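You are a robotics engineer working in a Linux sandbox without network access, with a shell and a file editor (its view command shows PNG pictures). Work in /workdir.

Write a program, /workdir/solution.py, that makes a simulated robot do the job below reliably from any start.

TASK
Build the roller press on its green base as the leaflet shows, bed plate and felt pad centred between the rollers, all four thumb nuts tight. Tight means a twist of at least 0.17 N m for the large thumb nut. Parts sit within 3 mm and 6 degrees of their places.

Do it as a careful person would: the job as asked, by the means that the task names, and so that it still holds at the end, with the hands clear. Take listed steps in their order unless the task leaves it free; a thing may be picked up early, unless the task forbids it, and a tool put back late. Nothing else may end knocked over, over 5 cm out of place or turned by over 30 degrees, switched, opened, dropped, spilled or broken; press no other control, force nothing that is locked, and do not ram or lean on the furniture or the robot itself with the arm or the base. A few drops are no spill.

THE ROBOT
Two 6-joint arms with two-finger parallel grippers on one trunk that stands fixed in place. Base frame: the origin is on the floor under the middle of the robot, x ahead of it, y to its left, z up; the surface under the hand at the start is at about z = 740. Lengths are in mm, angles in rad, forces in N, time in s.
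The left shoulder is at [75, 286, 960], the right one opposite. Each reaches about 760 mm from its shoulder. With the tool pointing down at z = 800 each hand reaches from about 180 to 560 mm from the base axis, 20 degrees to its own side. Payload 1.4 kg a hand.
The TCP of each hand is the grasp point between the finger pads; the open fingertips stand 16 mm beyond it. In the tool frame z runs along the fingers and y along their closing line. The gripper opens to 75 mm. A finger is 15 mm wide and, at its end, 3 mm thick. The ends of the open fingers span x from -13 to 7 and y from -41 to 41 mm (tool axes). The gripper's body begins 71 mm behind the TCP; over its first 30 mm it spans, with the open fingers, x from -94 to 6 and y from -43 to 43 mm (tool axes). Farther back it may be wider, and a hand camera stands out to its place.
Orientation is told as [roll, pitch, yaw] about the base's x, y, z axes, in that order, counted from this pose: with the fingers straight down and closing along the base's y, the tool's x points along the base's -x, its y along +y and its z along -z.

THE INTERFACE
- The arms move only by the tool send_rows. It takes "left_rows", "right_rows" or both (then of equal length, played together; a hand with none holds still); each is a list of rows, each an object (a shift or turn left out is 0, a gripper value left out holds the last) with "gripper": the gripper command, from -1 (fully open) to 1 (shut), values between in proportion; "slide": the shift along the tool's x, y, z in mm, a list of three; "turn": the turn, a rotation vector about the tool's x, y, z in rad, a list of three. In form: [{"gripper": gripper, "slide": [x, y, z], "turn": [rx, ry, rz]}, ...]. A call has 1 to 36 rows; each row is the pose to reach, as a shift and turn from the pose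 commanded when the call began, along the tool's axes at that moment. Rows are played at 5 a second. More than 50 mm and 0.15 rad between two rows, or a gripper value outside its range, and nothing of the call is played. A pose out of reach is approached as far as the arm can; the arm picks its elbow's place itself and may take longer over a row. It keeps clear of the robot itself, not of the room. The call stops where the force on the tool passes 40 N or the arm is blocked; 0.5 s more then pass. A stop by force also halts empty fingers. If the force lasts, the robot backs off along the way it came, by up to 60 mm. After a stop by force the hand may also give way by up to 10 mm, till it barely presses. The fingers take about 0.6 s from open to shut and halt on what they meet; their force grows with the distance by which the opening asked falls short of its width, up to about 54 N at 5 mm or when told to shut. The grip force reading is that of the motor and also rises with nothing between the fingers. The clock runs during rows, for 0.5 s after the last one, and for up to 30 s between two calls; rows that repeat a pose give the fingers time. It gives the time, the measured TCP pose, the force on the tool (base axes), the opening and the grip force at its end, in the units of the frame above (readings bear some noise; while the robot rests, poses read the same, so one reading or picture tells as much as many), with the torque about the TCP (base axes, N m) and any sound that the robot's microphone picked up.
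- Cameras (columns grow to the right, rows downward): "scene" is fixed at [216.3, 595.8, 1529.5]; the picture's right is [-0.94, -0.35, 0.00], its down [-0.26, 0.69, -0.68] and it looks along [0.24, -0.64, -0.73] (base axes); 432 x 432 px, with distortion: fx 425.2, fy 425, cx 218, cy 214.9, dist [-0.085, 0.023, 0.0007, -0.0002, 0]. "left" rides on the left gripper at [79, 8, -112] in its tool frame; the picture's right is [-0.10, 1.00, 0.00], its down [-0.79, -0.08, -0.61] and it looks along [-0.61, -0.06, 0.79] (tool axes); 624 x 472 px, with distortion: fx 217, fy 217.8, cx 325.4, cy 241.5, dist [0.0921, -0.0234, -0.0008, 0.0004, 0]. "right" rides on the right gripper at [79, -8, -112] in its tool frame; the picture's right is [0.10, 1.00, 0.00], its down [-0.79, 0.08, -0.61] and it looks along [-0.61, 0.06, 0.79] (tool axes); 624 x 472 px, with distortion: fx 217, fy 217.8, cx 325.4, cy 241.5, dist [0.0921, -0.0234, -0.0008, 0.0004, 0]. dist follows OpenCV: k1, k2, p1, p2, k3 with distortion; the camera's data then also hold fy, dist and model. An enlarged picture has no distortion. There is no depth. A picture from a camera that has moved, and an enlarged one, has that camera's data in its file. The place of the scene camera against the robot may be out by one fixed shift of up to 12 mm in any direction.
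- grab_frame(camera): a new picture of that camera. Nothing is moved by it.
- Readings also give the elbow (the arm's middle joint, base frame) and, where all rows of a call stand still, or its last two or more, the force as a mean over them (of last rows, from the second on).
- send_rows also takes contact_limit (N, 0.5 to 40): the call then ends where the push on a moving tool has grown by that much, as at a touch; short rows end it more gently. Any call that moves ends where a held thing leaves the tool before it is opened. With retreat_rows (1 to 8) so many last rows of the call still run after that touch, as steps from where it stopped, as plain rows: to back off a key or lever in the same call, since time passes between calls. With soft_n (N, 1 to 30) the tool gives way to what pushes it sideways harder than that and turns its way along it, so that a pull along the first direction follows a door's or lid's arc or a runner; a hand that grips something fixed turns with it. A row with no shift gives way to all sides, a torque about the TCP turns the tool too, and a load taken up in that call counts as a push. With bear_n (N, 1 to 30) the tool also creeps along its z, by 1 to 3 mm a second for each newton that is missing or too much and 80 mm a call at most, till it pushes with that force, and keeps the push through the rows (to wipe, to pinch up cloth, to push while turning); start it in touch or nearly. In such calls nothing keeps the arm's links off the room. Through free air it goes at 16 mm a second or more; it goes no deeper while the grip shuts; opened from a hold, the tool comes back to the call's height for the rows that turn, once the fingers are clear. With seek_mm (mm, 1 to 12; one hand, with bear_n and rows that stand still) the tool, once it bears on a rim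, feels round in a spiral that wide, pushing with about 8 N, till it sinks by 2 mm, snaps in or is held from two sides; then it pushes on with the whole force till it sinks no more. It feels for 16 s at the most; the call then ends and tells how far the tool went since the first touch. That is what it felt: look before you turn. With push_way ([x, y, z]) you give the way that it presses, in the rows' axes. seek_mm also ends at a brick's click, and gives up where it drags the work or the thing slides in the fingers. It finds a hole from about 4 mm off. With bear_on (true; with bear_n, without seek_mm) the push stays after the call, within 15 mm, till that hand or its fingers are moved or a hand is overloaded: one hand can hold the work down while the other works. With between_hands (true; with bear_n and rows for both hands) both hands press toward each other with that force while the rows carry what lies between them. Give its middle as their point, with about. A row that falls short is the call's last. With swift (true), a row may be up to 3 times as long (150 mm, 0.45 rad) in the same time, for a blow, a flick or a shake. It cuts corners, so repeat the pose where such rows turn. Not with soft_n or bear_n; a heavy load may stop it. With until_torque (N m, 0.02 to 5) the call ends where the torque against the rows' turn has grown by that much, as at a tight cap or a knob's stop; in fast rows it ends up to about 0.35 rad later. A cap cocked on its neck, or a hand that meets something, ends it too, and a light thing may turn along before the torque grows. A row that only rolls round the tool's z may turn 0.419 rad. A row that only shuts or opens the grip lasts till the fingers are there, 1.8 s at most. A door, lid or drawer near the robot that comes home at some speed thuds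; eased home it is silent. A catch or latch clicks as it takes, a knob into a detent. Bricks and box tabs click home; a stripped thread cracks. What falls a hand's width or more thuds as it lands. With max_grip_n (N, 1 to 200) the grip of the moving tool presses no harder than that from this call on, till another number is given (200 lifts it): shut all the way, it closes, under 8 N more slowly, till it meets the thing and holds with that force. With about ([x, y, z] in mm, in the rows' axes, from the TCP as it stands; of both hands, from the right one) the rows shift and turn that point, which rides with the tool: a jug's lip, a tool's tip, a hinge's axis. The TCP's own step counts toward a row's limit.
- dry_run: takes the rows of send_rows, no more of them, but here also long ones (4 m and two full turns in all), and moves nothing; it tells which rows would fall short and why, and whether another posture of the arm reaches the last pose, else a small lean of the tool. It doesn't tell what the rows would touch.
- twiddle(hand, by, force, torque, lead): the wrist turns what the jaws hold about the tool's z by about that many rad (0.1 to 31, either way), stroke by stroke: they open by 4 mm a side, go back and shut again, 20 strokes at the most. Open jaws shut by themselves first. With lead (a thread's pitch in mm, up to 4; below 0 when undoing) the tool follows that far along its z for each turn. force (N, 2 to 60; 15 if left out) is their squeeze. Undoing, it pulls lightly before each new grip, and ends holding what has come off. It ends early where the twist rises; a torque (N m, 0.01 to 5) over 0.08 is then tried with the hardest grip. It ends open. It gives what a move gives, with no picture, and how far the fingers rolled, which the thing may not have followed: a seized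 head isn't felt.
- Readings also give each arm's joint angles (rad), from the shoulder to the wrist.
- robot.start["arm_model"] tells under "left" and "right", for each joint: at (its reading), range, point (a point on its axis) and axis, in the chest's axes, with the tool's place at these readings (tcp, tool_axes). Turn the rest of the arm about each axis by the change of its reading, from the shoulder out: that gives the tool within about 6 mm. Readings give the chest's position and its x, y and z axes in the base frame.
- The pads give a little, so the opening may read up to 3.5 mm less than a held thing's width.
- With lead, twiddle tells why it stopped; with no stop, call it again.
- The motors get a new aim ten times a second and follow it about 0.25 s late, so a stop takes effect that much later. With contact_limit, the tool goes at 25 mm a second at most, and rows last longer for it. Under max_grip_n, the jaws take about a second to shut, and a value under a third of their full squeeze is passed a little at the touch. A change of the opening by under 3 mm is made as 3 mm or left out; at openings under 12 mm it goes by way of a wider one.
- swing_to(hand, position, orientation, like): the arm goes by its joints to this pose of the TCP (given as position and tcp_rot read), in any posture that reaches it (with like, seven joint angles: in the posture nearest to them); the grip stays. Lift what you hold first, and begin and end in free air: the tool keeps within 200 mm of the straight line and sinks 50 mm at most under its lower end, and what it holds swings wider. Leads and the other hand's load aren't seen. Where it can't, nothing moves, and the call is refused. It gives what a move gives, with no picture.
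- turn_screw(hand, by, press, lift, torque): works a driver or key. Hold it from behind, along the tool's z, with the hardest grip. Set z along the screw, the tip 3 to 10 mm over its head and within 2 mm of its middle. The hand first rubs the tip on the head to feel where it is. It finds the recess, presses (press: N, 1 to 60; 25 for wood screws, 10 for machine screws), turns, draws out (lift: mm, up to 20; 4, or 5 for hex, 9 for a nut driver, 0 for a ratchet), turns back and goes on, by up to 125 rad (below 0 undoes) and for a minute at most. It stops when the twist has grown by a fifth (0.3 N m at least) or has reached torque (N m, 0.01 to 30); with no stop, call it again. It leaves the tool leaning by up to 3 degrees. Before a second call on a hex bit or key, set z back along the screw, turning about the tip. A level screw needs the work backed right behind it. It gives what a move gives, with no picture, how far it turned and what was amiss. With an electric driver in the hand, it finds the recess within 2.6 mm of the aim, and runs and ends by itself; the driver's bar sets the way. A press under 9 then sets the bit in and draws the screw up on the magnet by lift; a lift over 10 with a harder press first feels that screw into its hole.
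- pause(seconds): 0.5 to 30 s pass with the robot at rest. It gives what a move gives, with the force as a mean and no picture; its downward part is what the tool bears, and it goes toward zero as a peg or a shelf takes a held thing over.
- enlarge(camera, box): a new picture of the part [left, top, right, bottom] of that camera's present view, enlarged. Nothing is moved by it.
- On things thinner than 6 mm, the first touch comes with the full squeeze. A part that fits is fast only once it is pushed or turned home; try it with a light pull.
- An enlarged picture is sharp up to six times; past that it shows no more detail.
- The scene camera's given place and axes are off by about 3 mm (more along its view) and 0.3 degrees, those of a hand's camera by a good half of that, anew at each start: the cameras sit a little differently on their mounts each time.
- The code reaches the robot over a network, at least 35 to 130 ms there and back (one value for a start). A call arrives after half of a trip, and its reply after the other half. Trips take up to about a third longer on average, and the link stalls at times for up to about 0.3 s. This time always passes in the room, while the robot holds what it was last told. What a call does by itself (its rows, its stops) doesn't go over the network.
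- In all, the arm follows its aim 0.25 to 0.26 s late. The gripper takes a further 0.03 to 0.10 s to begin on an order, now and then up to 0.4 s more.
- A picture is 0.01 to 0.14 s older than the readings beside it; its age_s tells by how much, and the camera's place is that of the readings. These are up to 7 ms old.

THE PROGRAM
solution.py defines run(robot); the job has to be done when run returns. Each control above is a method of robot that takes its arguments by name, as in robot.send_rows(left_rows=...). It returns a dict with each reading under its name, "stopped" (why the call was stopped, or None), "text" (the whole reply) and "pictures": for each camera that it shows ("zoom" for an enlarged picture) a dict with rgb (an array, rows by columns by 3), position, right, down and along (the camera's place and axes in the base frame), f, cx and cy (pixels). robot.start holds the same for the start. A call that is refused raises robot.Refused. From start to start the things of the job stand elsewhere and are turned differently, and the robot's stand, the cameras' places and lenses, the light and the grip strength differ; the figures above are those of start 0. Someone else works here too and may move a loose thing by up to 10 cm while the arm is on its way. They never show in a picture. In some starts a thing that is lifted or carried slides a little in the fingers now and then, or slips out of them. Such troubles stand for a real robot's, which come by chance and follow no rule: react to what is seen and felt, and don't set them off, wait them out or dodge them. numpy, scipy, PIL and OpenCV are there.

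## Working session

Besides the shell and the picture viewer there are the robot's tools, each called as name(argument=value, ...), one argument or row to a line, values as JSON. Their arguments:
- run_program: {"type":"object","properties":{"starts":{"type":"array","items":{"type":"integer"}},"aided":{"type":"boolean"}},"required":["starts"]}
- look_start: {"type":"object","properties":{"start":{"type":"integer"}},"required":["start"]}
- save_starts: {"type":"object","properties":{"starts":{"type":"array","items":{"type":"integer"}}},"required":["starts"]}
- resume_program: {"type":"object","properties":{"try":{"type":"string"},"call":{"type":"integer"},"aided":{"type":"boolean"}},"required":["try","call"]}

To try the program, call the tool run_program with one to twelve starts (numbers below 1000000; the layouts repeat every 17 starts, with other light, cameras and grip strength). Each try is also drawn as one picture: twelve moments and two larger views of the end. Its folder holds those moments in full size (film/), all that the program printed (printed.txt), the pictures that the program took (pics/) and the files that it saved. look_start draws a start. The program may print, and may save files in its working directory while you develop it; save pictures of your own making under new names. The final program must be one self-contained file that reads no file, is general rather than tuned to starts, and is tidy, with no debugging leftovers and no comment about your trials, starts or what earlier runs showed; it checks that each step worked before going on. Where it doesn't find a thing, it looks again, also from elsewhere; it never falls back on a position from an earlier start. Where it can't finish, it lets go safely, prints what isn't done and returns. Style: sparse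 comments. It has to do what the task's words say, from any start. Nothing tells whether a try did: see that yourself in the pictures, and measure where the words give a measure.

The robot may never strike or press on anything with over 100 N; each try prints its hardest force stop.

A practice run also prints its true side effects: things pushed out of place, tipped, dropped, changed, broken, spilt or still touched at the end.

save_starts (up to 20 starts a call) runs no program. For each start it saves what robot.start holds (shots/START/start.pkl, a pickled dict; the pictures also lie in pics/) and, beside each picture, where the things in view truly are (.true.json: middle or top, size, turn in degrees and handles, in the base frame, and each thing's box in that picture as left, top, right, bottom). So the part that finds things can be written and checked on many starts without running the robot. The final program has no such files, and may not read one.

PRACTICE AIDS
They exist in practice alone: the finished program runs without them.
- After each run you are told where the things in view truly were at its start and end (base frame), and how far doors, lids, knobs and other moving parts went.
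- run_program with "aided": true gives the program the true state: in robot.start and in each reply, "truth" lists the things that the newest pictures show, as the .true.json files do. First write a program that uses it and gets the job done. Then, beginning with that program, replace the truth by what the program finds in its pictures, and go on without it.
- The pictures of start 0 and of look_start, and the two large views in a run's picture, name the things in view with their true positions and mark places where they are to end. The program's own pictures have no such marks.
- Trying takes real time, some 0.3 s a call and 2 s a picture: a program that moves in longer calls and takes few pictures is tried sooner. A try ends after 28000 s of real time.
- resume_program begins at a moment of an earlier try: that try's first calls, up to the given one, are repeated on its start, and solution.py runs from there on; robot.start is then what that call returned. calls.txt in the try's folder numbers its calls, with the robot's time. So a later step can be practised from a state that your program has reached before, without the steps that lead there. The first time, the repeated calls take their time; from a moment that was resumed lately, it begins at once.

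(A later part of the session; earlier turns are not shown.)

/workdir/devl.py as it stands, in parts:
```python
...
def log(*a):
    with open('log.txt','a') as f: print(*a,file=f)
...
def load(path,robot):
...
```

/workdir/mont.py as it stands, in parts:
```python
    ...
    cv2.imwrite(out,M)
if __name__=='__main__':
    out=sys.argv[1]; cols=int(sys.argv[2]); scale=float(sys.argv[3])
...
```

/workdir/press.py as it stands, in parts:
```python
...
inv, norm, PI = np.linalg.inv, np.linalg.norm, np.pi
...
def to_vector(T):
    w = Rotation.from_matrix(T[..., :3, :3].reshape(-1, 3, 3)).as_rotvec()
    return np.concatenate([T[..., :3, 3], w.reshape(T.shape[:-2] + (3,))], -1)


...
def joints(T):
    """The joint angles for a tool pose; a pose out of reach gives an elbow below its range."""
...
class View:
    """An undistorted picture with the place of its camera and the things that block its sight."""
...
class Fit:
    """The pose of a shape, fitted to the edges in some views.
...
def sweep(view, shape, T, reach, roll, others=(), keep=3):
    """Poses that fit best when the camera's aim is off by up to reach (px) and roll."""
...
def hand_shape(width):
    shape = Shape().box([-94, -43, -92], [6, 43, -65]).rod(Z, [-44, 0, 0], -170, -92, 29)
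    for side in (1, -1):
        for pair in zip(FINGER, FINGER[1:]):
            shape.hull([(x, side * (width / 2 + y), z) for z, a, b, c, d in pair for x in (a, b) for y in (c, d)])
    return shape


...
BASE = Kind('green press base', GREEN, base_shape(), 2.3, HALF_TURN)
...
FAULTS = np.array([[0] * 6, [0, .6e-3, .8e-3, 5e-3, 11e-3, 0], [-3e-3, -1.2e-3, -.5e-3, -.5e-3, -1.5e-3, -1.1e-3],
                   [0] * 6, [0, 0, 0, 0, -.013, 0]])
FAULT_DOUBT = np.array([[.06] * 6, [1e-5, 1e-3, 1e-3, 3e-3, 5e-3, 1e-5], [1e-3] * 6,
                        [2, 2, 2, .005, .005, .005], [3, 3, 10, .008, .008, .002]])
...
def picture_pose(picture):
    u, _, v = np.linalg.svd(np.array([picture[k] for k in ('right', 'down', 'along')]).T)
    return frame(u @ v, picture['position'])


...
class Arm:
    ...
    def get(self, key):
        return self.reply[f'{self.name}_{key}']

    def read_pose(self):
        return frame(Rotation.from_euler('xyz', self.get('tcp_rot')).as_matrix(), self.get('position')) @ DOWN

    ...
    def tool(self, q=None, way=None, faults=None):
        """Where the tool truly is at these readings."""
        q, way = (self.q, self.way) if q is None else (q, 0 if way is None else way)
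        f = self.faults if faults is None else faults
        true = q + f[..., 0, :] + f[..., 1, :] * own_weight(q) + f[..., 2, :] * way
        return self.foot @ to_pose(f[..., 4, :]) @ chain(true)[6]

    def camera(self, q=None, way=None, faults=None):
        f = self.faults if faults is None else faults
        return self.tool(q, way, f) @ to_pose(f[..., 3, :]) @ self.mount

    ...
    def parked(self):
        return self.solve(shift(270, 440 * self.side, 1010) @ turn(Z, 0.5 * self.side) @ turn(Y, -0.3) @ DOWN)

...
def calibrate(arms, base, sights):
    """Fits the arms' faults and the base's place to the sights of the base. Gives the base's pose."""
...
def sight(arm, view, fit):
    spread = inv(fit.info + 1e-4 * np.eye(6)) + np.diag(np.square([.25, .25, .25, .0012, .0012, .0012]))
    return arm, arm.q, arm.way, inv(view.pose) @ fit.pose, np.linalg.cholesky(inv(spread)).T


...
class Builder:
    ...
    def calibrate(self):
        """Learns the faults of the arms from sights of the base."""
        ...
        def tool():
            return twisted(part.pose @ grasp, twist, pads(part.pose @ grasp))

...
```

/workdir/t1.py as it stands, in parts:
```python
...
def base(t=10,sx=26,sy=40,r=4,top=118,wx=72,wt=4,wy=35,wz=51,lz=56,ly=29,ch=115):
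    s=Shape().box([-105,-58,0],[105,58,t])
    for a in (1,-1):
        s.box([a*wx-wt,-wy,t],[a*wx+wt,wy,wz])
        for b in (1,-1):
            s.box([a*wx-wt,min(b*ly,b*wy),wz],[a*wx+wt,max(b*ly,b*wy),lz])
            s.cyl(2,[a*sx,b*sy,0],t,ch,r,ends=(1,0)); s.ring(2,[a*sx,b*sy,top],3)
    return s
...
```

```bash
cd /workdir; cat > t12.py <<'E'
from devl import *
import json,glob
def pic(f):
    d=json.load(open(f)); d['rgb']=cv2.imread(f[:-5]+'.png')[...,::-1].copy(); return d
def replay(s,run='044',verbose=True):
    b=load(f'runs/{run}_start{s}/s0calibrate.ck',None)
    L=open(f'runs/{run}_start{s}/log.txt').read()
    n0,n1=[int(L.split(f'CHECKPOINT {k} call ')[1].split()[0]) for k in ('s0find_base','s0calibrate')]
    calls=[l.split() for l in open(f'runs/{run}_start{s}/calls.txt')]
    idx=[int(c[0]) for c in calls if c[3]=='enlarge']
    fs=sorted(glob.glob(f'runs/{run}_start{s}/pics/0??_zoom.json'))
    fs=[f for f,i in zip(fs,idx) if n0<i<=n1]
    who=[l.split()[1] for l in L.splitlines() if l.startswith('    calib')]
    sights=[]; prev={a:a.parked() for a in b.arms}
    for k,f in enumerate(fs):
        p=pic(f); arm=b.arms[who[k]=='right']; arm.q=joints(inv(arm.foot)@picture_pose(p)@inv(arm.mount)); arm.way=np.sign(arm.q-prev[arm]); prev[arm]=arm.q
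        v=View(p,arm.camera(),[(hand_shape(75),arm.tool(),1.5)])
        fit=max((Fit([v],BASE.shape,T) for T in sweep(v,BASE.shape,b.base.pose,.07*v.f,.04,keep=2)+[b.base.pose]),key=lambda f:f.score)
        if verbose: print(k,arm.name,os.path.basename(f)[:3],'%.2f'%fit.score,round(fit.count),(to_vector(inv(b.base.pose)@fit.pose)*[1,1,1,1e3,1e3,1e3]).round(1),arm.q.round(2),arm.way.astype(int))
        if fit.score>.62: sights.append(sight(arm,v,fit))
    return b,sights
if __name__=='__main__':
  for s in map(int,sys.argv[1:]):
    b,sights=replay(s)
    for a in b.arms: print(((a.faults-FAULTS)/FAULT_DOUBT).round(1).tolist())
    B,m=calibrate(b.arms,b.base.pose,sights); print(m.round(1),B[:3,3])
E
python t12.py 12 11 0
```

```text
0 left 007 0.80 492 [ 0.6 -0.  -0.4 -0.2 -1.1  0.5] [-0.15  0.51  1.22  0.89  0.13 -0.11] [-1  1 -1 -1  1 -1]
1 left 010 0.68 458 [ 0.3 -0.7 -0.   0.5 -1.4  2.7] [-0.83  0.05  2.18  0.14 -0.33  1.75] [-1 -1  1 -1 -1  1]
2 left 012 0.72 547 [ 0.2  0.3  0.2 -1.   1.5  1.1] [-0.96  0.69  1.24  1.35 -0.58  1.53] [-1  1 -1  1 -1 -1]
3 left 016 0.75 463 [ 0.2  0.1  0.1  0.3 -1.4 -0.6] [-0.22 -0.12  2.43 -0.18  0.   -1.59] [ 1 -1  1 -1  1 -1]
4 left 018 0.81 562 [ 0.3  0.2 -0.  -3.   1.3  3.5] [-0.8   0.44  1.45  0.78 -0.87 -1.77] [-1  1 -1  1 -1 -1]
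5 left 021 0.87 474 [ 0.4 -0.1  0.4  0.8 -0.6  1.2] [-0.01  0.33  1.59  1.08  0.3  -1.72] [ 1 -1  1  1  1  1]
6 left 023 0.72 550 [-0.1  0.2 -0.2  3.7  0.1 -1.5] [ 0.15  0.28  2.    0.19  0.66 -1.48] [ 1 -1  1 -1  1  1]
7 left 026 0.81 651 [-0.3 -0.1 -0.2  0.4  0.7 -0.1] [0.   0.49 1.29 0.86 0.81 0.  ] [-1  1 -1  1  1  1]
8 left 028 0.83 629 [-0.3 -3.   0.2  1.   3.8  0.9] [-0.18  0.67  1.14  0.83  0.56  0.19] [-1  1 -1 -1 -1  1]
9 right 032 0.78 456 [ 0.1 -0.4 -0.3 -0.9 -1.1 -0.7] [ 0.42  0.51  1.3   0.63 -0.22 -0.06] [ 1  1 -1 -1 -1  1]
10 right 035 0.83 423 [ 0.3  0.1 -0.2  1.  -1.2  0.1] [ 1.2   0.61  1.45  0.69  0.62 -1.65] [ 1  1  1  1  1 -1]
11 right 038 0.78 601 [-0.2  0.   0.1  0.   0.5 -0.9] [ 0.75  0.15  2.   -0.01  0.29  1.34] [-1 -1  1 -1 -1  1]
12 right 040 0.76 627 [ 0.1 -0.1 -0.  -0.1 -1.2  1. ] [ 0.33  0.4   1.69  0.73 -0.46  1.89] [-1  1 -1  1 -1  1]
13 right 043 0.73 545 [-0.2  0.   0.1  0.3  0.7 -1.2] [0.83 0.53 1.19 1.09 0.53 1.54] [ 1  1 -1  1  1 -1]
14 right 045 0.85 670 [ 0.5 -0.  -0.  -0.5 -0.7  1.3] [ 0.36  0.66  1.23  0.5  -0.65  0.53] [-1  1  1 -1 -1 -1]
15 right 048 0.82 588 [-0.6 -0.1  0.3  0.1  1.7 -0.1] [ 0.7   0.18  2.1  -0.17 -0.16 -1.06] [ 1 -1  1 -1  1 -1]
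16 right 050 0.72 519 [-0.2  0.   0.1  0.3  0.1 -0.2] [ 1.14  0.72  1.2   0.62  0.54 -1.44] [ 1  1 -1  1  1 -1]
17 right 053 0.75 489 [-0.1 -0.1  0.1 -0.5  0.6 -0.5] [ 1.1   0.58  1.35  1.01  0.38 -1.55] [-1 -1  1  1 -1 -1]
[[0.6, -0.1, -0.2, 1.7, 0.1, -0.3], [0.0, 1.0, 0.7, 0.8, -0.8, 0.0], [-0.5, -0.9, 0.8, -0.5, -0.9, -0.6], [0.3, -0.4, 0.2, 0.4, 0.1, 0.0], [0.1, 1.4, -0.6, -0.0, 0.2, 0.0]]
[[0.5, 0.2, -0.0, -0.0, -0.4, 0.7], [0.0, -0.1, -0.1, -0.4, 0.8, 0.0], [-0.8, -0.5, -0.4, -0.0, -0.0, 0.3], [-0.5, 0.2, -0.8, -0.5, 0.1, 0.0], [-0.1, -1.4, 0.3, -0.3, 0.0, 0.0]]
[ 2.   2.2  2.4  1.   3.1  1.9  2.6  1.7 10.8  1.1  2.   0.8  1.   1.   1.7  1.9  0.5  1.1] [539.397 108.102 749.   ]
0 left 010 0.79 300 [ 3.  -1.7  0.9 -1.5 -0.6  6.6] [-0.19  0.52  1.16  1.1   0.17 -0.91] [-1  1 -1 -1  1 -1]
1 left 013 0.66 481 [-0.  -0.1 -0.4  1.8 -1.  -1.4] [-0.38 -0.41  2.58 -0.01  0.28  1.26] [-1 -1  1 -1  1  1]
2 left 015 0.70 533 [ 0.5 -0.4 -0.  -0.6  0.4  0.6] [-1.06  0.48  1.44  1.16 -0.51  1.09] [-1  1 -1  1 -1 -1]
3 left 018 0.69 559 [ 0.6  0.1  0.4 -0.1 -1.2 -0.2] [ 0.22 -0.18  2.46  0.14  0.6  -1.68] [ 1 -1  1 -1  1 -1]
4 left 020 0.81 409 [ 0.2  0.   0.  -1.  -0.1  1.6] [-0.74  0.54  1.36  1.27 -0.85 -1.37] [-1  1 -1  1 -1  1]
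5 left 023 0.73 548 [ 0.4 -0.5 -0.1 -1.2  0.1  0.4] [-0.8  -0.16  2.09  0.57 -0.65 -1.49] [-1 -1  1 -1  1 -1]
6 left 025 0.84 457 [0.1 0.1 0.3 0.3 1.7 1.2] [ 0.03  0.3   1.62  1.24  0.31 -1.43] [ 1  1 -1  1  1  1]
7 left 028 0.75 489 [ 0.5 -0.1 -0.4  0.8 -0.7  0.7] [ 0.28  0.48  1.61  0.88  0.81 -0.98] [ 1  1 -1 -1  1  1]
8 left 030 0.78 552 [ 0.2 -0.2 -0.1 -0.3 -0.3  0.7] [-0.12  0.52  1.24  1.26  0.76  0.77] [-1  1 -1  1 -1  1]
9 right 034 0.89 339 [-0.6 -0.9  0.1  0.4 -1.5 -2.6] [ 0.69  0.64  1.21  0.6  -0.09 -0.24] [ 1  1 -1 -1 -1 -1]
10 right 037 0.86 441 [-0.5 -0.5  0.1  0.8  0.  -0.4] [ 0.27  0.52  1.5   1.06 -0.54  1.79] [-1 -1  1  1 -1  1]
11 right 039 0.76 610 [ 0.2 -0.6 -0.2 -1.9  0.3  0.5] [ 0.91 -0.06  2.21  0.03  0.43  1.44] [ 1 -1  1 -1  1 -1]
12 right 042 0.77 617 [ 0.6 -0.5 -0.2  1.   1.4 -0.2] [ 1.2   0.63  1.24  1.24  0.49 -1.87] [ 1  1 -1  1  1 -1]
13 right 044 0.86 387 [ 0.6 -0.4 -0.2 -5.8  1.1  2.3] [ 0.86 -0.04  2.33 -0.2  -0.04 -0.98] [-1 -1  1 -1 -1  1]
14 right 047 0.90 363 [ 0.9  5.4  1.  -1.6 -0.3  5.2] [ 0.45  0.7   1.18  0.84 -0.9  -0.49] [-1  1 -1  1 -1  1]
15 right 049 0.77 632 [-0.  -0.2  0.1  2.9 -0.6  0.2] [1.1  0.56 1.16 1.03 0.71 0.97] [ 1 -1 -1  1  1  1]
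16 right 052 0.78 629 [ 1.  -0.2  0.1  1.1 -0.5  0.6] [1.12 0.63 1.18 1.02 0.84 0.95] [ 1  1  1 -1  1 -1]
17 right 054 0.83 476 [ 0.9  3.2  0.5 -0.4 -0.4  2.3] [ 0.16  0.7   1.33  0.76 -0.74  1.35] [-1  1  1 -1 -1  1]
[[0.8, 0.0, -0.0, -0.1, 0.6, -1.8], [0.0, -0.0, -0.4, -0.7, 0.8, -0.0], [-0.1, -0.3, 0.1, -0.3, 0.7, -0.3], [0.8, -0.5, 0.0, -0.2, -0.1, -0.1], [0.1, 1.2, 0.1, 0.4, 0.6, 0.0]]
[[0.7, -0.0, -0.1, -1.8, -0.1, -0.8], [0.0, 0.2, 0.1, -0.3, 1.0, 0.0], [-0.9, 1.1, -0.1, 0.9, -0.5, -0.1], [-0.3, 1.0, -1.4, 0.3, -0.3, -0.2], [-0.1, -1.2, 0.1, -0.2, -0.1, 0.0]]
[10.5  2.8  1.5  1.4  1.1  0.9  2.   1.4  1.9  1.7  6.7  1.8  2.5  4.4 18.2  1.7  2.2 11.5] [464.16  101.568 749.   ]
0 left 007 0.81 526 [ 0.3  0.2 -0.1  0.3  0.5 -0.3] [-0.37  0.51  1.38  0.55  0.12 -0.17] [-1  1 -1 -1  1 -1]
1 left 010 0.74 444 [-0.2 -0.1  0.1  1.   0.4  1.7] [-1.01  0.34  1.82  0.27 -0.45  1.6 ] [-1 -1  1 -1 -1  1]
2 left 012 0.86 531 [ 0.6 -0.2  0.7 -1.3 -2.2 -0.8] [-0.23  0.53  1.3   1.18  0.73  1.85] [ 1  1 -1  1  1  1]
3 left 015 0.77 474 [ 0.3 -0.1 -0.3 -0.  -0.   0.4] [-0.55  0.02  2.29 -0.15 -0.29 -1.77] [-1 -1  1 -1 -1 -1]
4 left 017 0.86 494 [-0.4  0.5 -0.3 -0.7 -0.  -1.6] [-0.02  0.67  1.32  0.69  0.72 -1.38] [ 1  1 -1  1  1  1]
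5 left 020 0.78 575 [ 0.5 -0.7 -0.2  1.8  0.7  0.6] [-0.79  0.47  1.3   1.   -0.6  -1.41] [-1 -1 -1  1 -1 -1]
6 left 022 0.81 623 [-0.1 -0.1 -0.1 -1.7 -1.   0.1] [-0.75  0.67  1.17  0.79 -0.58 -1.09] [ 1  1 -1 -1  1  1]
7 left 025 0.78 572 [ 0.5  0.   0.4  0.1 -1.7  0.8] [-1.03  0.66  1.24  1.28 -0.56  1.58] [-1 -1  1  1  1  1]
8 left 027 0.87 547 [-0.4  0.   0.1  0.6  1.8 -0.3] [-0.44  0.11  1.93  0.31  0.51  1.8 ] [ 1 -1  1 -1  1  1]
9 right 031 0.83 510 [-0.6 -0.3 -0.1 -0.8 -0.5 -1.7] [ 0.29  0.52  1.43  0.48 -0.29 -0.07] [ 1  1 -1 -1 -1  1]
10 right 034 0.76 473 [-0.1 -0.2  0.2  0.3 -1.1 -0.1] [ 0.99  0.69  1.22  0.98  0.49 -1.82] [ 1  1 -1  1  1 -1]
11 right 036 0.80 566 [0.3 0.1 0.1 0.6 2.4 1.5] [ 0.43  0.03  2.25 -0.12 -0.41 -1.23] [-1 -1  1 -1 -1  1]
12 right 039 0.77 581 [ 0.   0.   0.1 -0.6 -1.2  0.9] [ 0.06  0.42  1.65  0.9  -0.52  1.6 ] [-1  1 -1  1 -1  1]
13 right 041 0.80 605 [ 0.1  0.1 -0.   1.8 -0.6 -1.1] [0.81 0.14 2.03 0.14 0.61 1.49] [ 1 -1  1 -1  1 -1]
14 right 044 0.78 510 [ 0.1  0.1  0.  -0.1  0.5 -0.1] [0.59 0.48 1.2  1.28 0.32 1.62] [-1  1 -1  1 -1  1]
15 right 046 0.84 593 [ 0.1 -0.1 -0.2 -0.3  0.1  0.3] [ 0.15  0.65  1.23  0.66 -0.78  0.31] [-1  1  1 -1 -1 -1]
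16 right 049 0.78 447 [-0.3 -0.3 -0.1 -0.2 -1.3 -0.8] [ 1.06  0.47  1.68  0.27  0.8  -0.82] [ 1 -1  1 -1  1 -1]
17 right 051 0.80 562 [-0.   0.2  0.1 -0.1  1.4  0.3] [ 0.94  0.65  1.29  1.23  0.53 -1.77] [-1  1 -1  1 -1 -1]
[[0.2, 0.1, -0.0, 0.3, -0.0, 0.3], [0.0, -0.0, -0.2, 0.3, 0.4, -0.0], [-0.6, -0.1, -0.2, 0.2, -0.2, -0.3], [-0.4, -0.6, 1.1, 0.4, -0.1, 0.1], [0.1, -0.2, -0.1, 0.5, 0.2, 0.0]]
[[0.4, 0.2, -0.0, -0.2, 0.5, 0.3], [0.0, -0.3, -0.5, 0.5, 1.1, 0.0], [-0.9, 0.5, 0.0, 0.6, -0.2, 0.1], [-0.9, -0.6, -0.8, -0.0, 0.1, 0.1], [-0.1, 0.2, 0.1, 0.4, -0.5, 0.0]]
[1.8 1.5 3.  0.9 1.5 2.4 1.5 1.9 1.3 1.  1.2 1.9 1.  1.2 0.6 0.8 1.  1.2] [554.026  -3.461 749.   ]
```

```bash
cd /workdir; cat src/b_kinematics.py; cat > t13.py <<'E'
from devl import *
import glob
for s in (12,11,0):
    print('==',s)
    for f in sorted(glob.glob(f'runs/044_start{s}/*.ck'),key=os.path.getmtime)[:14]:
        b=load(f,None); o=os.path.basename(f).ljust(16)
        for a in b.arms:
            j=np.array(a.get('joint angles')); q=joints(inv(a.foot)@a.read_pose())
            o+=f" {a.name[0]} {j} {q.round(3)} err {(a.tool(q)-a.read_pose())[:3,3].round()}"
        print(o)
E
python t13.py
```

```text
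# ---------------------------------------------------------------- kinematics
# Joints: azimuth, shoulder, elbow, wrist pitch, wrist yaw, roll. Both arms are alike in these terms.

JOINT_AXES = (Z, Y, Y, Y, X, Z)
LINKS = shift(*np.array([[20, 0, 0], [0, 0, 264], [-60, 0, 245], [0, 0, 74], [0, 0, 0], [44, 0, 166.35]]).T)
LOW = np.array([-2.3, -1.53, 0.36, -1.53, -1.53, -2.05])
HIGH = np.array([2.3, 2.05, 3.05, 1.53, 1.53, 2.05])
DOWN = np.diag([-1., 1, -1, 1])


def chain(q):
    """The frames of the six joints and of the tool, from the foot of the arm."""
    T, frames = np.eye(4), []
    for i, axis in enumerate(JOINT_AXES):
        T = T @ turn(axis, q[..., i])
        frames.append(T)
        T = T @ LINKS[i]
    return frames + [T]


def joints(T):
    """The joint angles for a tool pose; a pose out of reach gives an elbow below its range."""
    wrist = T[..., :3, 3] - T[..., :3, :3] @ LINKS[5, :3, 3]
    azimuth = np.arctan2(wrist[..., Y], wrist[..., X])
    M = turn(Z, -azimuth) @ T
    pitch = np.arctan2(M[..., 0, 2], M[..., 2, 2]) % (2 * PI)
    r = np.hypot(wrist[..., X], wrist[..., Y]) - LINKS[0, X, 3] - LINKS[3, Z, 3] * np.sin(pitch)
    z = wrist[..., Z] - LINKS[3, Z, 3] * np.cos(pitch)
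    upper, fore, bend = LINKS[1, Z, 3], norm(LINKS[2, :3, 3]), np.arctan2(-LINKS[2, X, 3], LINKS[2, Z, 3])
    e = np.arccos(np.clip((r * r + z * z - upper ** 2 - fore ** 2) / (2 * upper * fore), -1, 1))
    shoulder = np.arctan2(r, z) - np.arctan2(fore * np.sin(e), upper + fore * np.cos(e))
    return np.stack([azimuth, shoulder, e + bend, pitch - shoulder - e - bend,
                     -np.arcsin(np.clip(M[..., 1, 2], -1, 1)), np.arctan2(M[..., 1, 0], M[..., 1, 1])], -1)


def jacobian(frames, point=None):
    """Motion of a point of the tool and turn of the tool (rows) for each joint (columns)."""
    point = frames[6][..., :3, 3] if point is None else point
    axes = [F[..., :3, k] for F, k in zip(frames, JOINT_AXES)]
    return np.stack([np.concatenate([np.cross(a, point - F[..., :3, 3]), a], -1) for a, F in zip(axes, frames)], -1)


def own_weight(q):
    """The torques (N m) that the arm's weight puts on its joints."""
    F = chain(q)
    at = [f[..., :3, 3] for f in F]
    masses = ((2, (at[1] + at[2]) / 2, 1.2), (3, (at[2] + at[3]) / 2, 1.0), (4, at[4], 0.45), (5, at[5], 0.4),
              (6, carry(F[6], [-35, 0, -90]), 0.7))
    return sum(-9.81e-3 * kg * jacobian(F, c)[..., Z, :] * (np.arange(6) < n) for n, c, kg in masses)


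def slack(q):
    return np.minimum(q - LOW, HIGH - q).min(-1)


== 12
s0find_base.ck   l [-0.583 -0.152  0.     1.836  1.182  1.567 -0.058] [ 0.583 -0.151  1.834  1.184  0.004  0.058] err [-2. -1.  1.] r [-0.576 -0.166  0.     1.841  1.206  1.564 -0.136] [-0.575 -0.165  1.84   1.206 -0.007 -0.136] err [-2.  1.  1.]
s0calibrate.ck   l [-0.572 -0.173  0.     1.84   1.073  1.562 -0.103] [ 0.571 -0.174  1.84   1.074  0.009  0.103] err [-26.  -4.  -7.] r [ 1.098  0.576  0.     1.349  1.009  1.95  -1.545] [ 1.098  0.576  1.348  1.011  0.379 -1.545] err [-16.   4.  -7.]
s0survey.ck      l [0.133 0.667 0.    1.265 1.157 1.419 0.757] [-0.134  0.667  1.264  1.159  0.152 -0.757] err [-18.  20.  -0.] r [-0.599 -0.195  0.     1.874  1.148  1.585 -0.117] [-0.598 -0.194  1.872  1.15   0.014 -0.118] err [6. 8. 1.]
p.ck             l [0.133 0.667 0.    1.265 1.157 1.419 0.757] [-0.134  0.667  1.264  1.159  0.152 -0.757] err [-18.  20.  -0.] r [-0.599 -0.195  0.     1.874  1.148  1.585 -0.117] [-0.598 -0.194  1.872  1.15   0.014 -0.118] err [6. 8. 1.]
s0d.ck           l [0.216 0.342 0.    1.419 1.073 1.267 0.492] [-0.216  0.343  1.416  1.077  0.303 -0.491] err [-18.  20.  -4.] r [-0.597 -0.195  0.     1.868  1.152  1.574 -0.106] [-0.598 -0.196  1.867  1.153  0.003 -0.108] err [6. 8. 1.]
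s1.ck            l [0.426 0.677 0.    1.098 1.241 1.587 1.96 ] [-0.425  0.68   1.095  1.243 -0.015 -1.96 ] err [-13.  28.  -8.] r [-0.597 -0.195  0.     1.868  1.152  1.574 -0.106] [-0.598 -0.194  1.865  1.155  0.002 -0.107] err [6. 8. 1.]
s2.ck            l [-0.532 -0.185  0.     1.843  1.07   1.562 -0.08 ] [ 0.531 -0.184  1.842  1.071  0.009  0.081] err [-26.  -3.  -7.] r [ 0.684  0.504  0.     1.614  0.347  0.972 -0.695] [ 0.683  0.505  1.612  0.35  -0.6   -0.695] err [-18.   6.  -3.]
s3.ck            l [0.419 0.438 0.    1.581 0.723 1.33  0.457] [-0.419  0.438  1.582  0.722  0.241 -0.458] err [-14.  25.  -7.] r [-0.6   -0.194  0.     1.871  1.147  1.583 -0.115] [-0.6   -0.192  1.87   1.148  0.011 -0.116] err [6. 8. 1.]
s4.ck            l [-0.531 -0.183  0.     1.847  1.07   1.567 -0.086] [ 0.53  -0.183  1.845  1.071  0.002  0.085] err [-26.  -3.  -7.] r [ 0.555  0.583  0.     1.548  0.463  0.885 -0.904] [ 0.554  0.582  1.547  0.463 -0.685 -0.904] err [-16.   8.  -2.]
s4c.ck           l [0.356 0.51  0.    1.185 1.044 1.374 1.185] [-0.356  0.509  1.186  1.042  0.197 -1.185] err [-13.  26. -10.] r [-0.597 -0.197  0.     1.869  1.148  1.585 -0.11 ] [-0.598 -0.195  1.867  1.149  0.015 -0.11 ] err [6. 8. 1.]
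s5.ck            l [0.298 0.84  0.    0.911 1.175 1.243 1.031] [-0.298  0.84   0.911  1.175  0.329 -1.032] err [-13.  25.  -6.] r [-0.6   -0.199  0.     1.868  1.148  1.58  -0.119] [-0.602 -0.197  1.866  1.15   0.01  -0.118] err [6. 8. 1.]
s5c.ck           l [0.382 0.613 0.    0.984 1.255 1.475 1.168] [-0.382  0.614  0.985  1.254  0.097 -1.169] err [-14.  26.  -8.] r [-0.6   -0.199  0.     1.868  1.148  1.58  -0.119] [-0.602 -0.197  1.866  1.15   0.01  -0.118] err [6. 8. 1.]
s6.ck            l [-0.534 -0.182  0.     1.841  1.086  1.567 -0.079] [ 0.533 -0.183  1.842  1.086  0.002  0.076] err [-26.  -3.  -7.] r [0.461 1.028 0.    0.768 1.211 1.    1.772] [ 0.46   1.027  0.766  1.213 -0.57   1.772] err [-12.  10.  -1.]
s7.ck            l [0.565 0.272 0.    1.915 0.202 1.946 0.414] [-0.566  0.273  1.916  0.202 -0.376 -0.414] err [-11.  29. -16.] r [-0.597 -0.199  0.     1.88   1.147  1.58  -0.117] [-0.599 -0.199  1.879  1.146  0.007 -0.118] err [6. 8. 1.]
== 11
s0find_base.ck   l [0.241 0.574 0.    0.998 1.159 1.129 0.702] [-0.24   0.573  1.     1.158  0.442 -0.701] err [-2.  1.  1.] r [-0.574 -0.152  0.     1.838  1.178  1.571 -0.038] [-0.573 -0.152  1.836  1.18   0.001 -0.037] err [-2.  1.  1.]
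s0calibrate.ck   l [-0.571 -0.182  0.     1.864  1.161  1.583 -0.199] [ 0.571 -0.181  1.863  1.161 -0.012  0.199] err [-0.  4.  1.] r [0.164 0.7   0.    1.326 0.761 0.829 1.349] [ 0.165  0.7    1.325  0.764 -0.741  1.348] err [ 5. 17.  7.]
s0survey.ck      l [ 0.361  0.716  0.     1.133  1.199  1.792 -1.075] [-0.362  0.718  1.13   1.202 -0.221  1.074] err [-1. 17. -4.] r [-0.611 -0.182  0.     1.864  1.264  1.573 -0.024] [-0.611 -0.181  1.865  1.264  0.    -0.025] err [ 25. -11.   5.]
p.ck             l [ 0.361  0.716  0.     1.133  1.199  1.792 -1.075] [-0.362  0.718  1.13   1.202 -0.221  1.074] err [-1. 17. -4.] r [-0.611 -0.182  0.     1.864  1.264  1.573 -0.024] [-0.611 -0.181  1.865  1.264  0.    -0.025] err [ 25. -11.   5.]
s0d.ck           l [0.024 0.375 0.    1.578 1.257 1.199 0.923] [-0.025  0.374  1.579  1.256  0.371 -0.923] err [10. 12.  5.] r [-0.611 -0.187  0.     1.873  1.258  1.56  -0.023] [-0.611 -0.188  1.872  1.259 -0.012 -0.023] err [ 25. -11.   5.]
s1.ck            l [0.262 0.489 0.    1.525 1.054 1.283 1.74 ] [-0.261  0.489  1.526  1.055  0.287 -1.739] err [13. 16.  3.] r [-0.611 -0.187  0.     1.873  1.258  1.56  -0.023] [-0.611 -0.188  1.872  1.259 -0.012 -0.023] err [ 25. -11.   5.]
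s2.ck            l [ 0.672  0.386  0.     1.564  1.089  1.471 -0.997] [-0.671  0.386  1.564  1.09   0.098  0.996] err [ 2. 12. -1.] r [-0.609 -0.185  0.     1.869  1.264  1.564 -0.021] [-0.61  -0.185  1.87   1.263 -0.007 -0.021] err [ 25. -11.   5.]
s3.ck            l [0.417 0.361 0.    1.712 0.77  1.36  0.374] [-0.418  0.36   1.713  0.769  0.212 -0.374] err [ 7. 10.  3.] r [-0.609 -0.185  0.     1.869  1.264  1.564 -0.021] [-0.61  -0.185  1.87   1.263 -0.007 -0.021] err [ 25. -11.   5.]
s4.ck            l [-0.524 -0.185  0.     1.862  1.157  1.592 -0.175] [ 0.523 -0.185  1.862  1.158 -0.02   0.175] err [-0.  4.  1.] r [ 0.623  0.632  0.     1.431  0.737  1.023 -0.761] [ 0.624  0.632  1.431  0.736 -0.547 -0.761] err [ 7. 24.  7.]
s4c.ck           l [ 0.977  0.576  0.     1.312  1.15   1.983 -1.433] [-0.977  0.576  1.313  1.149 -0.413  1.432] err [ 7. 18. -6.] r [-0.614 -0.188  0.     1.861  1.264  1.567 -0.026] [-0.613 -0.189  1.862  1.263 -0.003 -0.024] err [ 25. -11.   5.]
s5.ck            l [-0.529 -0.182  0.     1.857  1.168  1.585 -0.188] [ 0.53  -0.182  1.855  1.168 -0.013  0.189] err [-0.  4.  1.] r [ 0.668  0.717  0.     1.237  0.953  1.152 -0.791] [ 0.668  0.716  1.24   0.952 -0.419 -0.79 ] err [ 8. 26.  5.]
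s5c.ck           l [ 0.983  0.618  0.     1.311  1.19   1.946 -1.541] [-0.984  0.618  1.312  1.19  -0.376  1.54 ] err [ 7. 19. -6.] r [-0.609 -0.185  0.     1.862  1.26   1.571 -0.023] [-0.61  -0.185  1.863  1.261 -0.001 -0.022] err [ 25. -11.   5.]
s6.ck            l [-0.525 -0.183  0.     1.857  1.166  1.59  -0.185] [ 0.525 -0.182  1.856  1.168 -0.019  0.185] err [-0.  4.  1.] r [0.473 0.918 0.    1.045 1.103 0.888 1.89 ] [ 0.472  0.921  1.041  1.108 -0.681  1.888] err [-1. 19.  5.]
fail.ck          l [-0.531 -0.19   0.     1.868  1.166  1.588 -0.173] [ 0.53  -0.191  1.867  1.166 -0.02   0.172] err [-0.  4.  1.] r [0.204 0.431 0.    1.349 1.312 1.269 0.813] [ 0.204  0.43   1.35   1.313 -0.302  0.814] err [15. 14.  2.]
== 0
s0find_base.ck   l [-0.585 -0.155  0.     1.843  1.18   1.564 -0.056] [ 0.586 -0.156  1.841  1.182  0.007  0.057] err [-2. -1.  1.] r [-0.581 -0.155  0.     1.84   1.185  1.566 -0.059] [-0.582 -0.156  1.839  1.186 -0.006 -0.06 ] err [-2.  1.  1.]
s0calibrate.ck   l [-0.583 -0.178  0.     1.859  1.134  1.553 -0.068] [ 0.583 -0.178  1.857  1.137  0.017  0.067] err [-7. -0. -0.] r [ 0.935  0.651  0.     1.29   1.23   2.105 -1.772] [ 0.936  0.65   1.291  1.229  0.534 -1.77 ] err [-3.  8.  4.]
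s0survey.ck      l [-0.572 -0.171  0.     1.852  1.141  1.545 -0.075] [ 0.573 -0.172  1.853  1.141  0.027  0.075] err [-7.  0. -0.] r [ 0.276  0.468  0.     1.449  1.372  1.733 -1.23 ] [ 0.276  0.468  1.449  1.371  0.163 -1.229] err [4. 5. 3.]
p.ck             l [-0.572 -0.171  0.     1.852  1.141  1.545 -0.075] [ 0.573 -0.172  1.853  1.141  0.027  0.075] err [-7.  0. -0.] r [ 0.276  0.468  0.     1.449  1.372  1.733 -1.23 ] [ 0.276  0.468  1.449  1.371  0.163 -1.229] err [4. 5. 3.]
s0d.ck           l [ 0.89   0.606  0.     0.92   1.344  1.693 -1.316] [-0.889  0.602  0.925  1.342 -0.121  1.317] err [ 1.  7. -4.] r [-0.602 -0.194  0.     1.874  1.161  1.525 -0.094] [-0.603 -0.195  1.874  1.161 -0.046 -0.095] err [ 3. -0.  1.]
s1.ck            l [0.318 0.637 0.    1.326 1.073 1.225 1.915] [-0.317  0.636  1.328  1.071  0.345 -1.916] err [-2.  7. -3.] r [-0.602 -0.194  0.     1.874  1.161  1.525 -0.094] [-0.603 -0.195  1.874  1.161 -0.046 -0.095] err [ 3. -0.  1.]
s2.ck            l [-0.565 -0.171  0.     1.847  1.141  1.55  -0.056] [ 0.566 -0.171  1.847  1.142  0.02   0.055] err [-7.  0. -0.] r [ 0.62   0.405  0.     1.751  0.374  0.885 -0.707] [ 0.619  0.404  1.753  0.371 -0.685 -0.707] err [-3.  6. -2.]
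s3.ck            l [0.485 0.391 0.    1.689 0.564 1.429 0.59 ] [-0.484  0.39   1.691  0.565  0.142 -0.588] err [-1.  9. -4.] r [-0.593 -0.187  0.     1.857  1.164  1.534 -0.096] [-0.593 -0.187  1.856  1.165 -0.036 -0.097] err [ 3. -0.  1.]
s4.ck            l [-0.574 -0.182  0.     1.857  1.136  1.552 -0.063] [ 0.574 -0.181  1.855  1.139  0.019  0.062] err [-7.  0. -0.] r [ 0.487  0.482  0.     1.712  0.433  0.827 -0.937] [ 0.487  0.481  1.712  0.433 -0.743 -0.936] err [-2.  6. -2.]
s4c.ck           l [0.208 0.408 0.    1.489 1.138 1.196 1.616] [-0.207  0.408  1.489  1.139  0.376 -1.616] err [-3.  6. -2.] r [-0.604 -0.195  0.     1.862  1.164  1.531 -0.106] [-0.603 -0.195  1.863  1.164 -0.039 -0.106] err [ 3. -0.  1.]
s5.ck            l [-0.578 -0.18   0.     1.848  1.145  1.552 -0.052] [ 0.579 -0.18   1.847  1.145  0.02   0.054] err [-7.  0. -0.] r [ 0.576  0.627  0.     1.356  0.859  1.107 -0.932] [ 0.577  0.626  1.357  0.858 -0.464 -0.931] err [-2.  6. -1.]
s5c.ck           l [0.134 0.485 0.    1.452 1.208 1.124 1.524] [-0.135  0.485  1.452  1.207  0.445 -1.525] err [-3.  6. -1.] r [-0.606 -0.197  0.     1.868  1.161  1.529 -0.11 ] [-0.604 -0.197  1.868  1.16  -0.04  -0.109] err [ 3. -0.  1.]
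s6.ck            l [-0.576 -0.187  0.     1.852  1.147  1.548 -0.054] [ 0.577 -0.187  1.851  1.148  0.023  0.055] err [-7.  0. -0.] r [0.412 0.906 0.    0.976 1.176 1.016 1.747] [ 0.412  0.905  0.977  1.175 -0.554  1.747] err [-2.  7. -4.]
s7.ck            l [-0.576 -0.187  0.     1.852  1.147  1.548 -0.054] [ 0.577 -0.187  1.851  1.148  0.023  0.055] err [-7.  0. -0.] r [0.838 0.82  0.    1.058 0.759 2.058 0.7  ] [0.838 0.82  1.056 0.761 0.487 0.701] err [-4.  8.  1.]
```

```bash
cd /workdir; ls; wc -l src/*.py; cat build.sh; cat full.py; cat tmp/ed.py
```

```text
__pycache__
build.sh
c1.py
c2.py
c3.py
c4.py
c5.py
c6.py
d1.py
d2.py
d3.py
d4.py
d5.py
d6.py
data.py
dev.py
devl.py
full.py
g1.py
g2.py
kin.py
kin2.py
lg
lq
mont.py
off.py
pics
plot.py
press.py
r1.py
res.py
rs
runs
s1.py
s10.py
s2.py
s3.py
s4.py
s5.py
s6.py
s7.py
s8.py
s9.py
shapefit.py
shots
solution.py
src
st.py
start0
t1.py
t10.py
t11.py
t12.py
t13.py
t2.py
t3.py
t4.py
t5.py
t6.py
t7.py
t8.py
t9.py
tmp
v1.py
vis.py
x1.py
   219 src/a_geometry.py
    55 src/b_kinematics.py
   212 src/c_vision.py
   262 src/d_models.py
   336 src/e_arm.py
   340 src/f_planner.py
   195 src/g_finding.py
   670 src/h_builder.py
  2289 total
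#!/bin/sh
cat /workdir/src/*.py > /workdir/press.py
import sys; sys.path.insert(0,'/workdir')
from devl import *
@guarded
def run(robot):
    robot=Counter(robot); b=Builder(robot)
    try:
        b.prepare(); report(robot,b); save('p',robot,b)
        b.build(); log('DONE',b.arms[0].reply['clock'])
    except Trouble as t: log('GAVE UP',t)
    b.withdraw(); final(robot,b)
def sub(p,old,new,n=1):
    s=open(p).read(); assert s.count(old)>=1,(p,old); open(p,'w').write(s.replace(old,new,n))
def between(p,a,b):
    s=open(p).read(); i=s.index(a); return s[i:s.index(b,i)]
a,c,d,e,f,g,h=('/workdir/src/'+n+'.py' for n in 'a_geometry c_vision d_models e_arm f_planner g_finding h_builder'.split())
```

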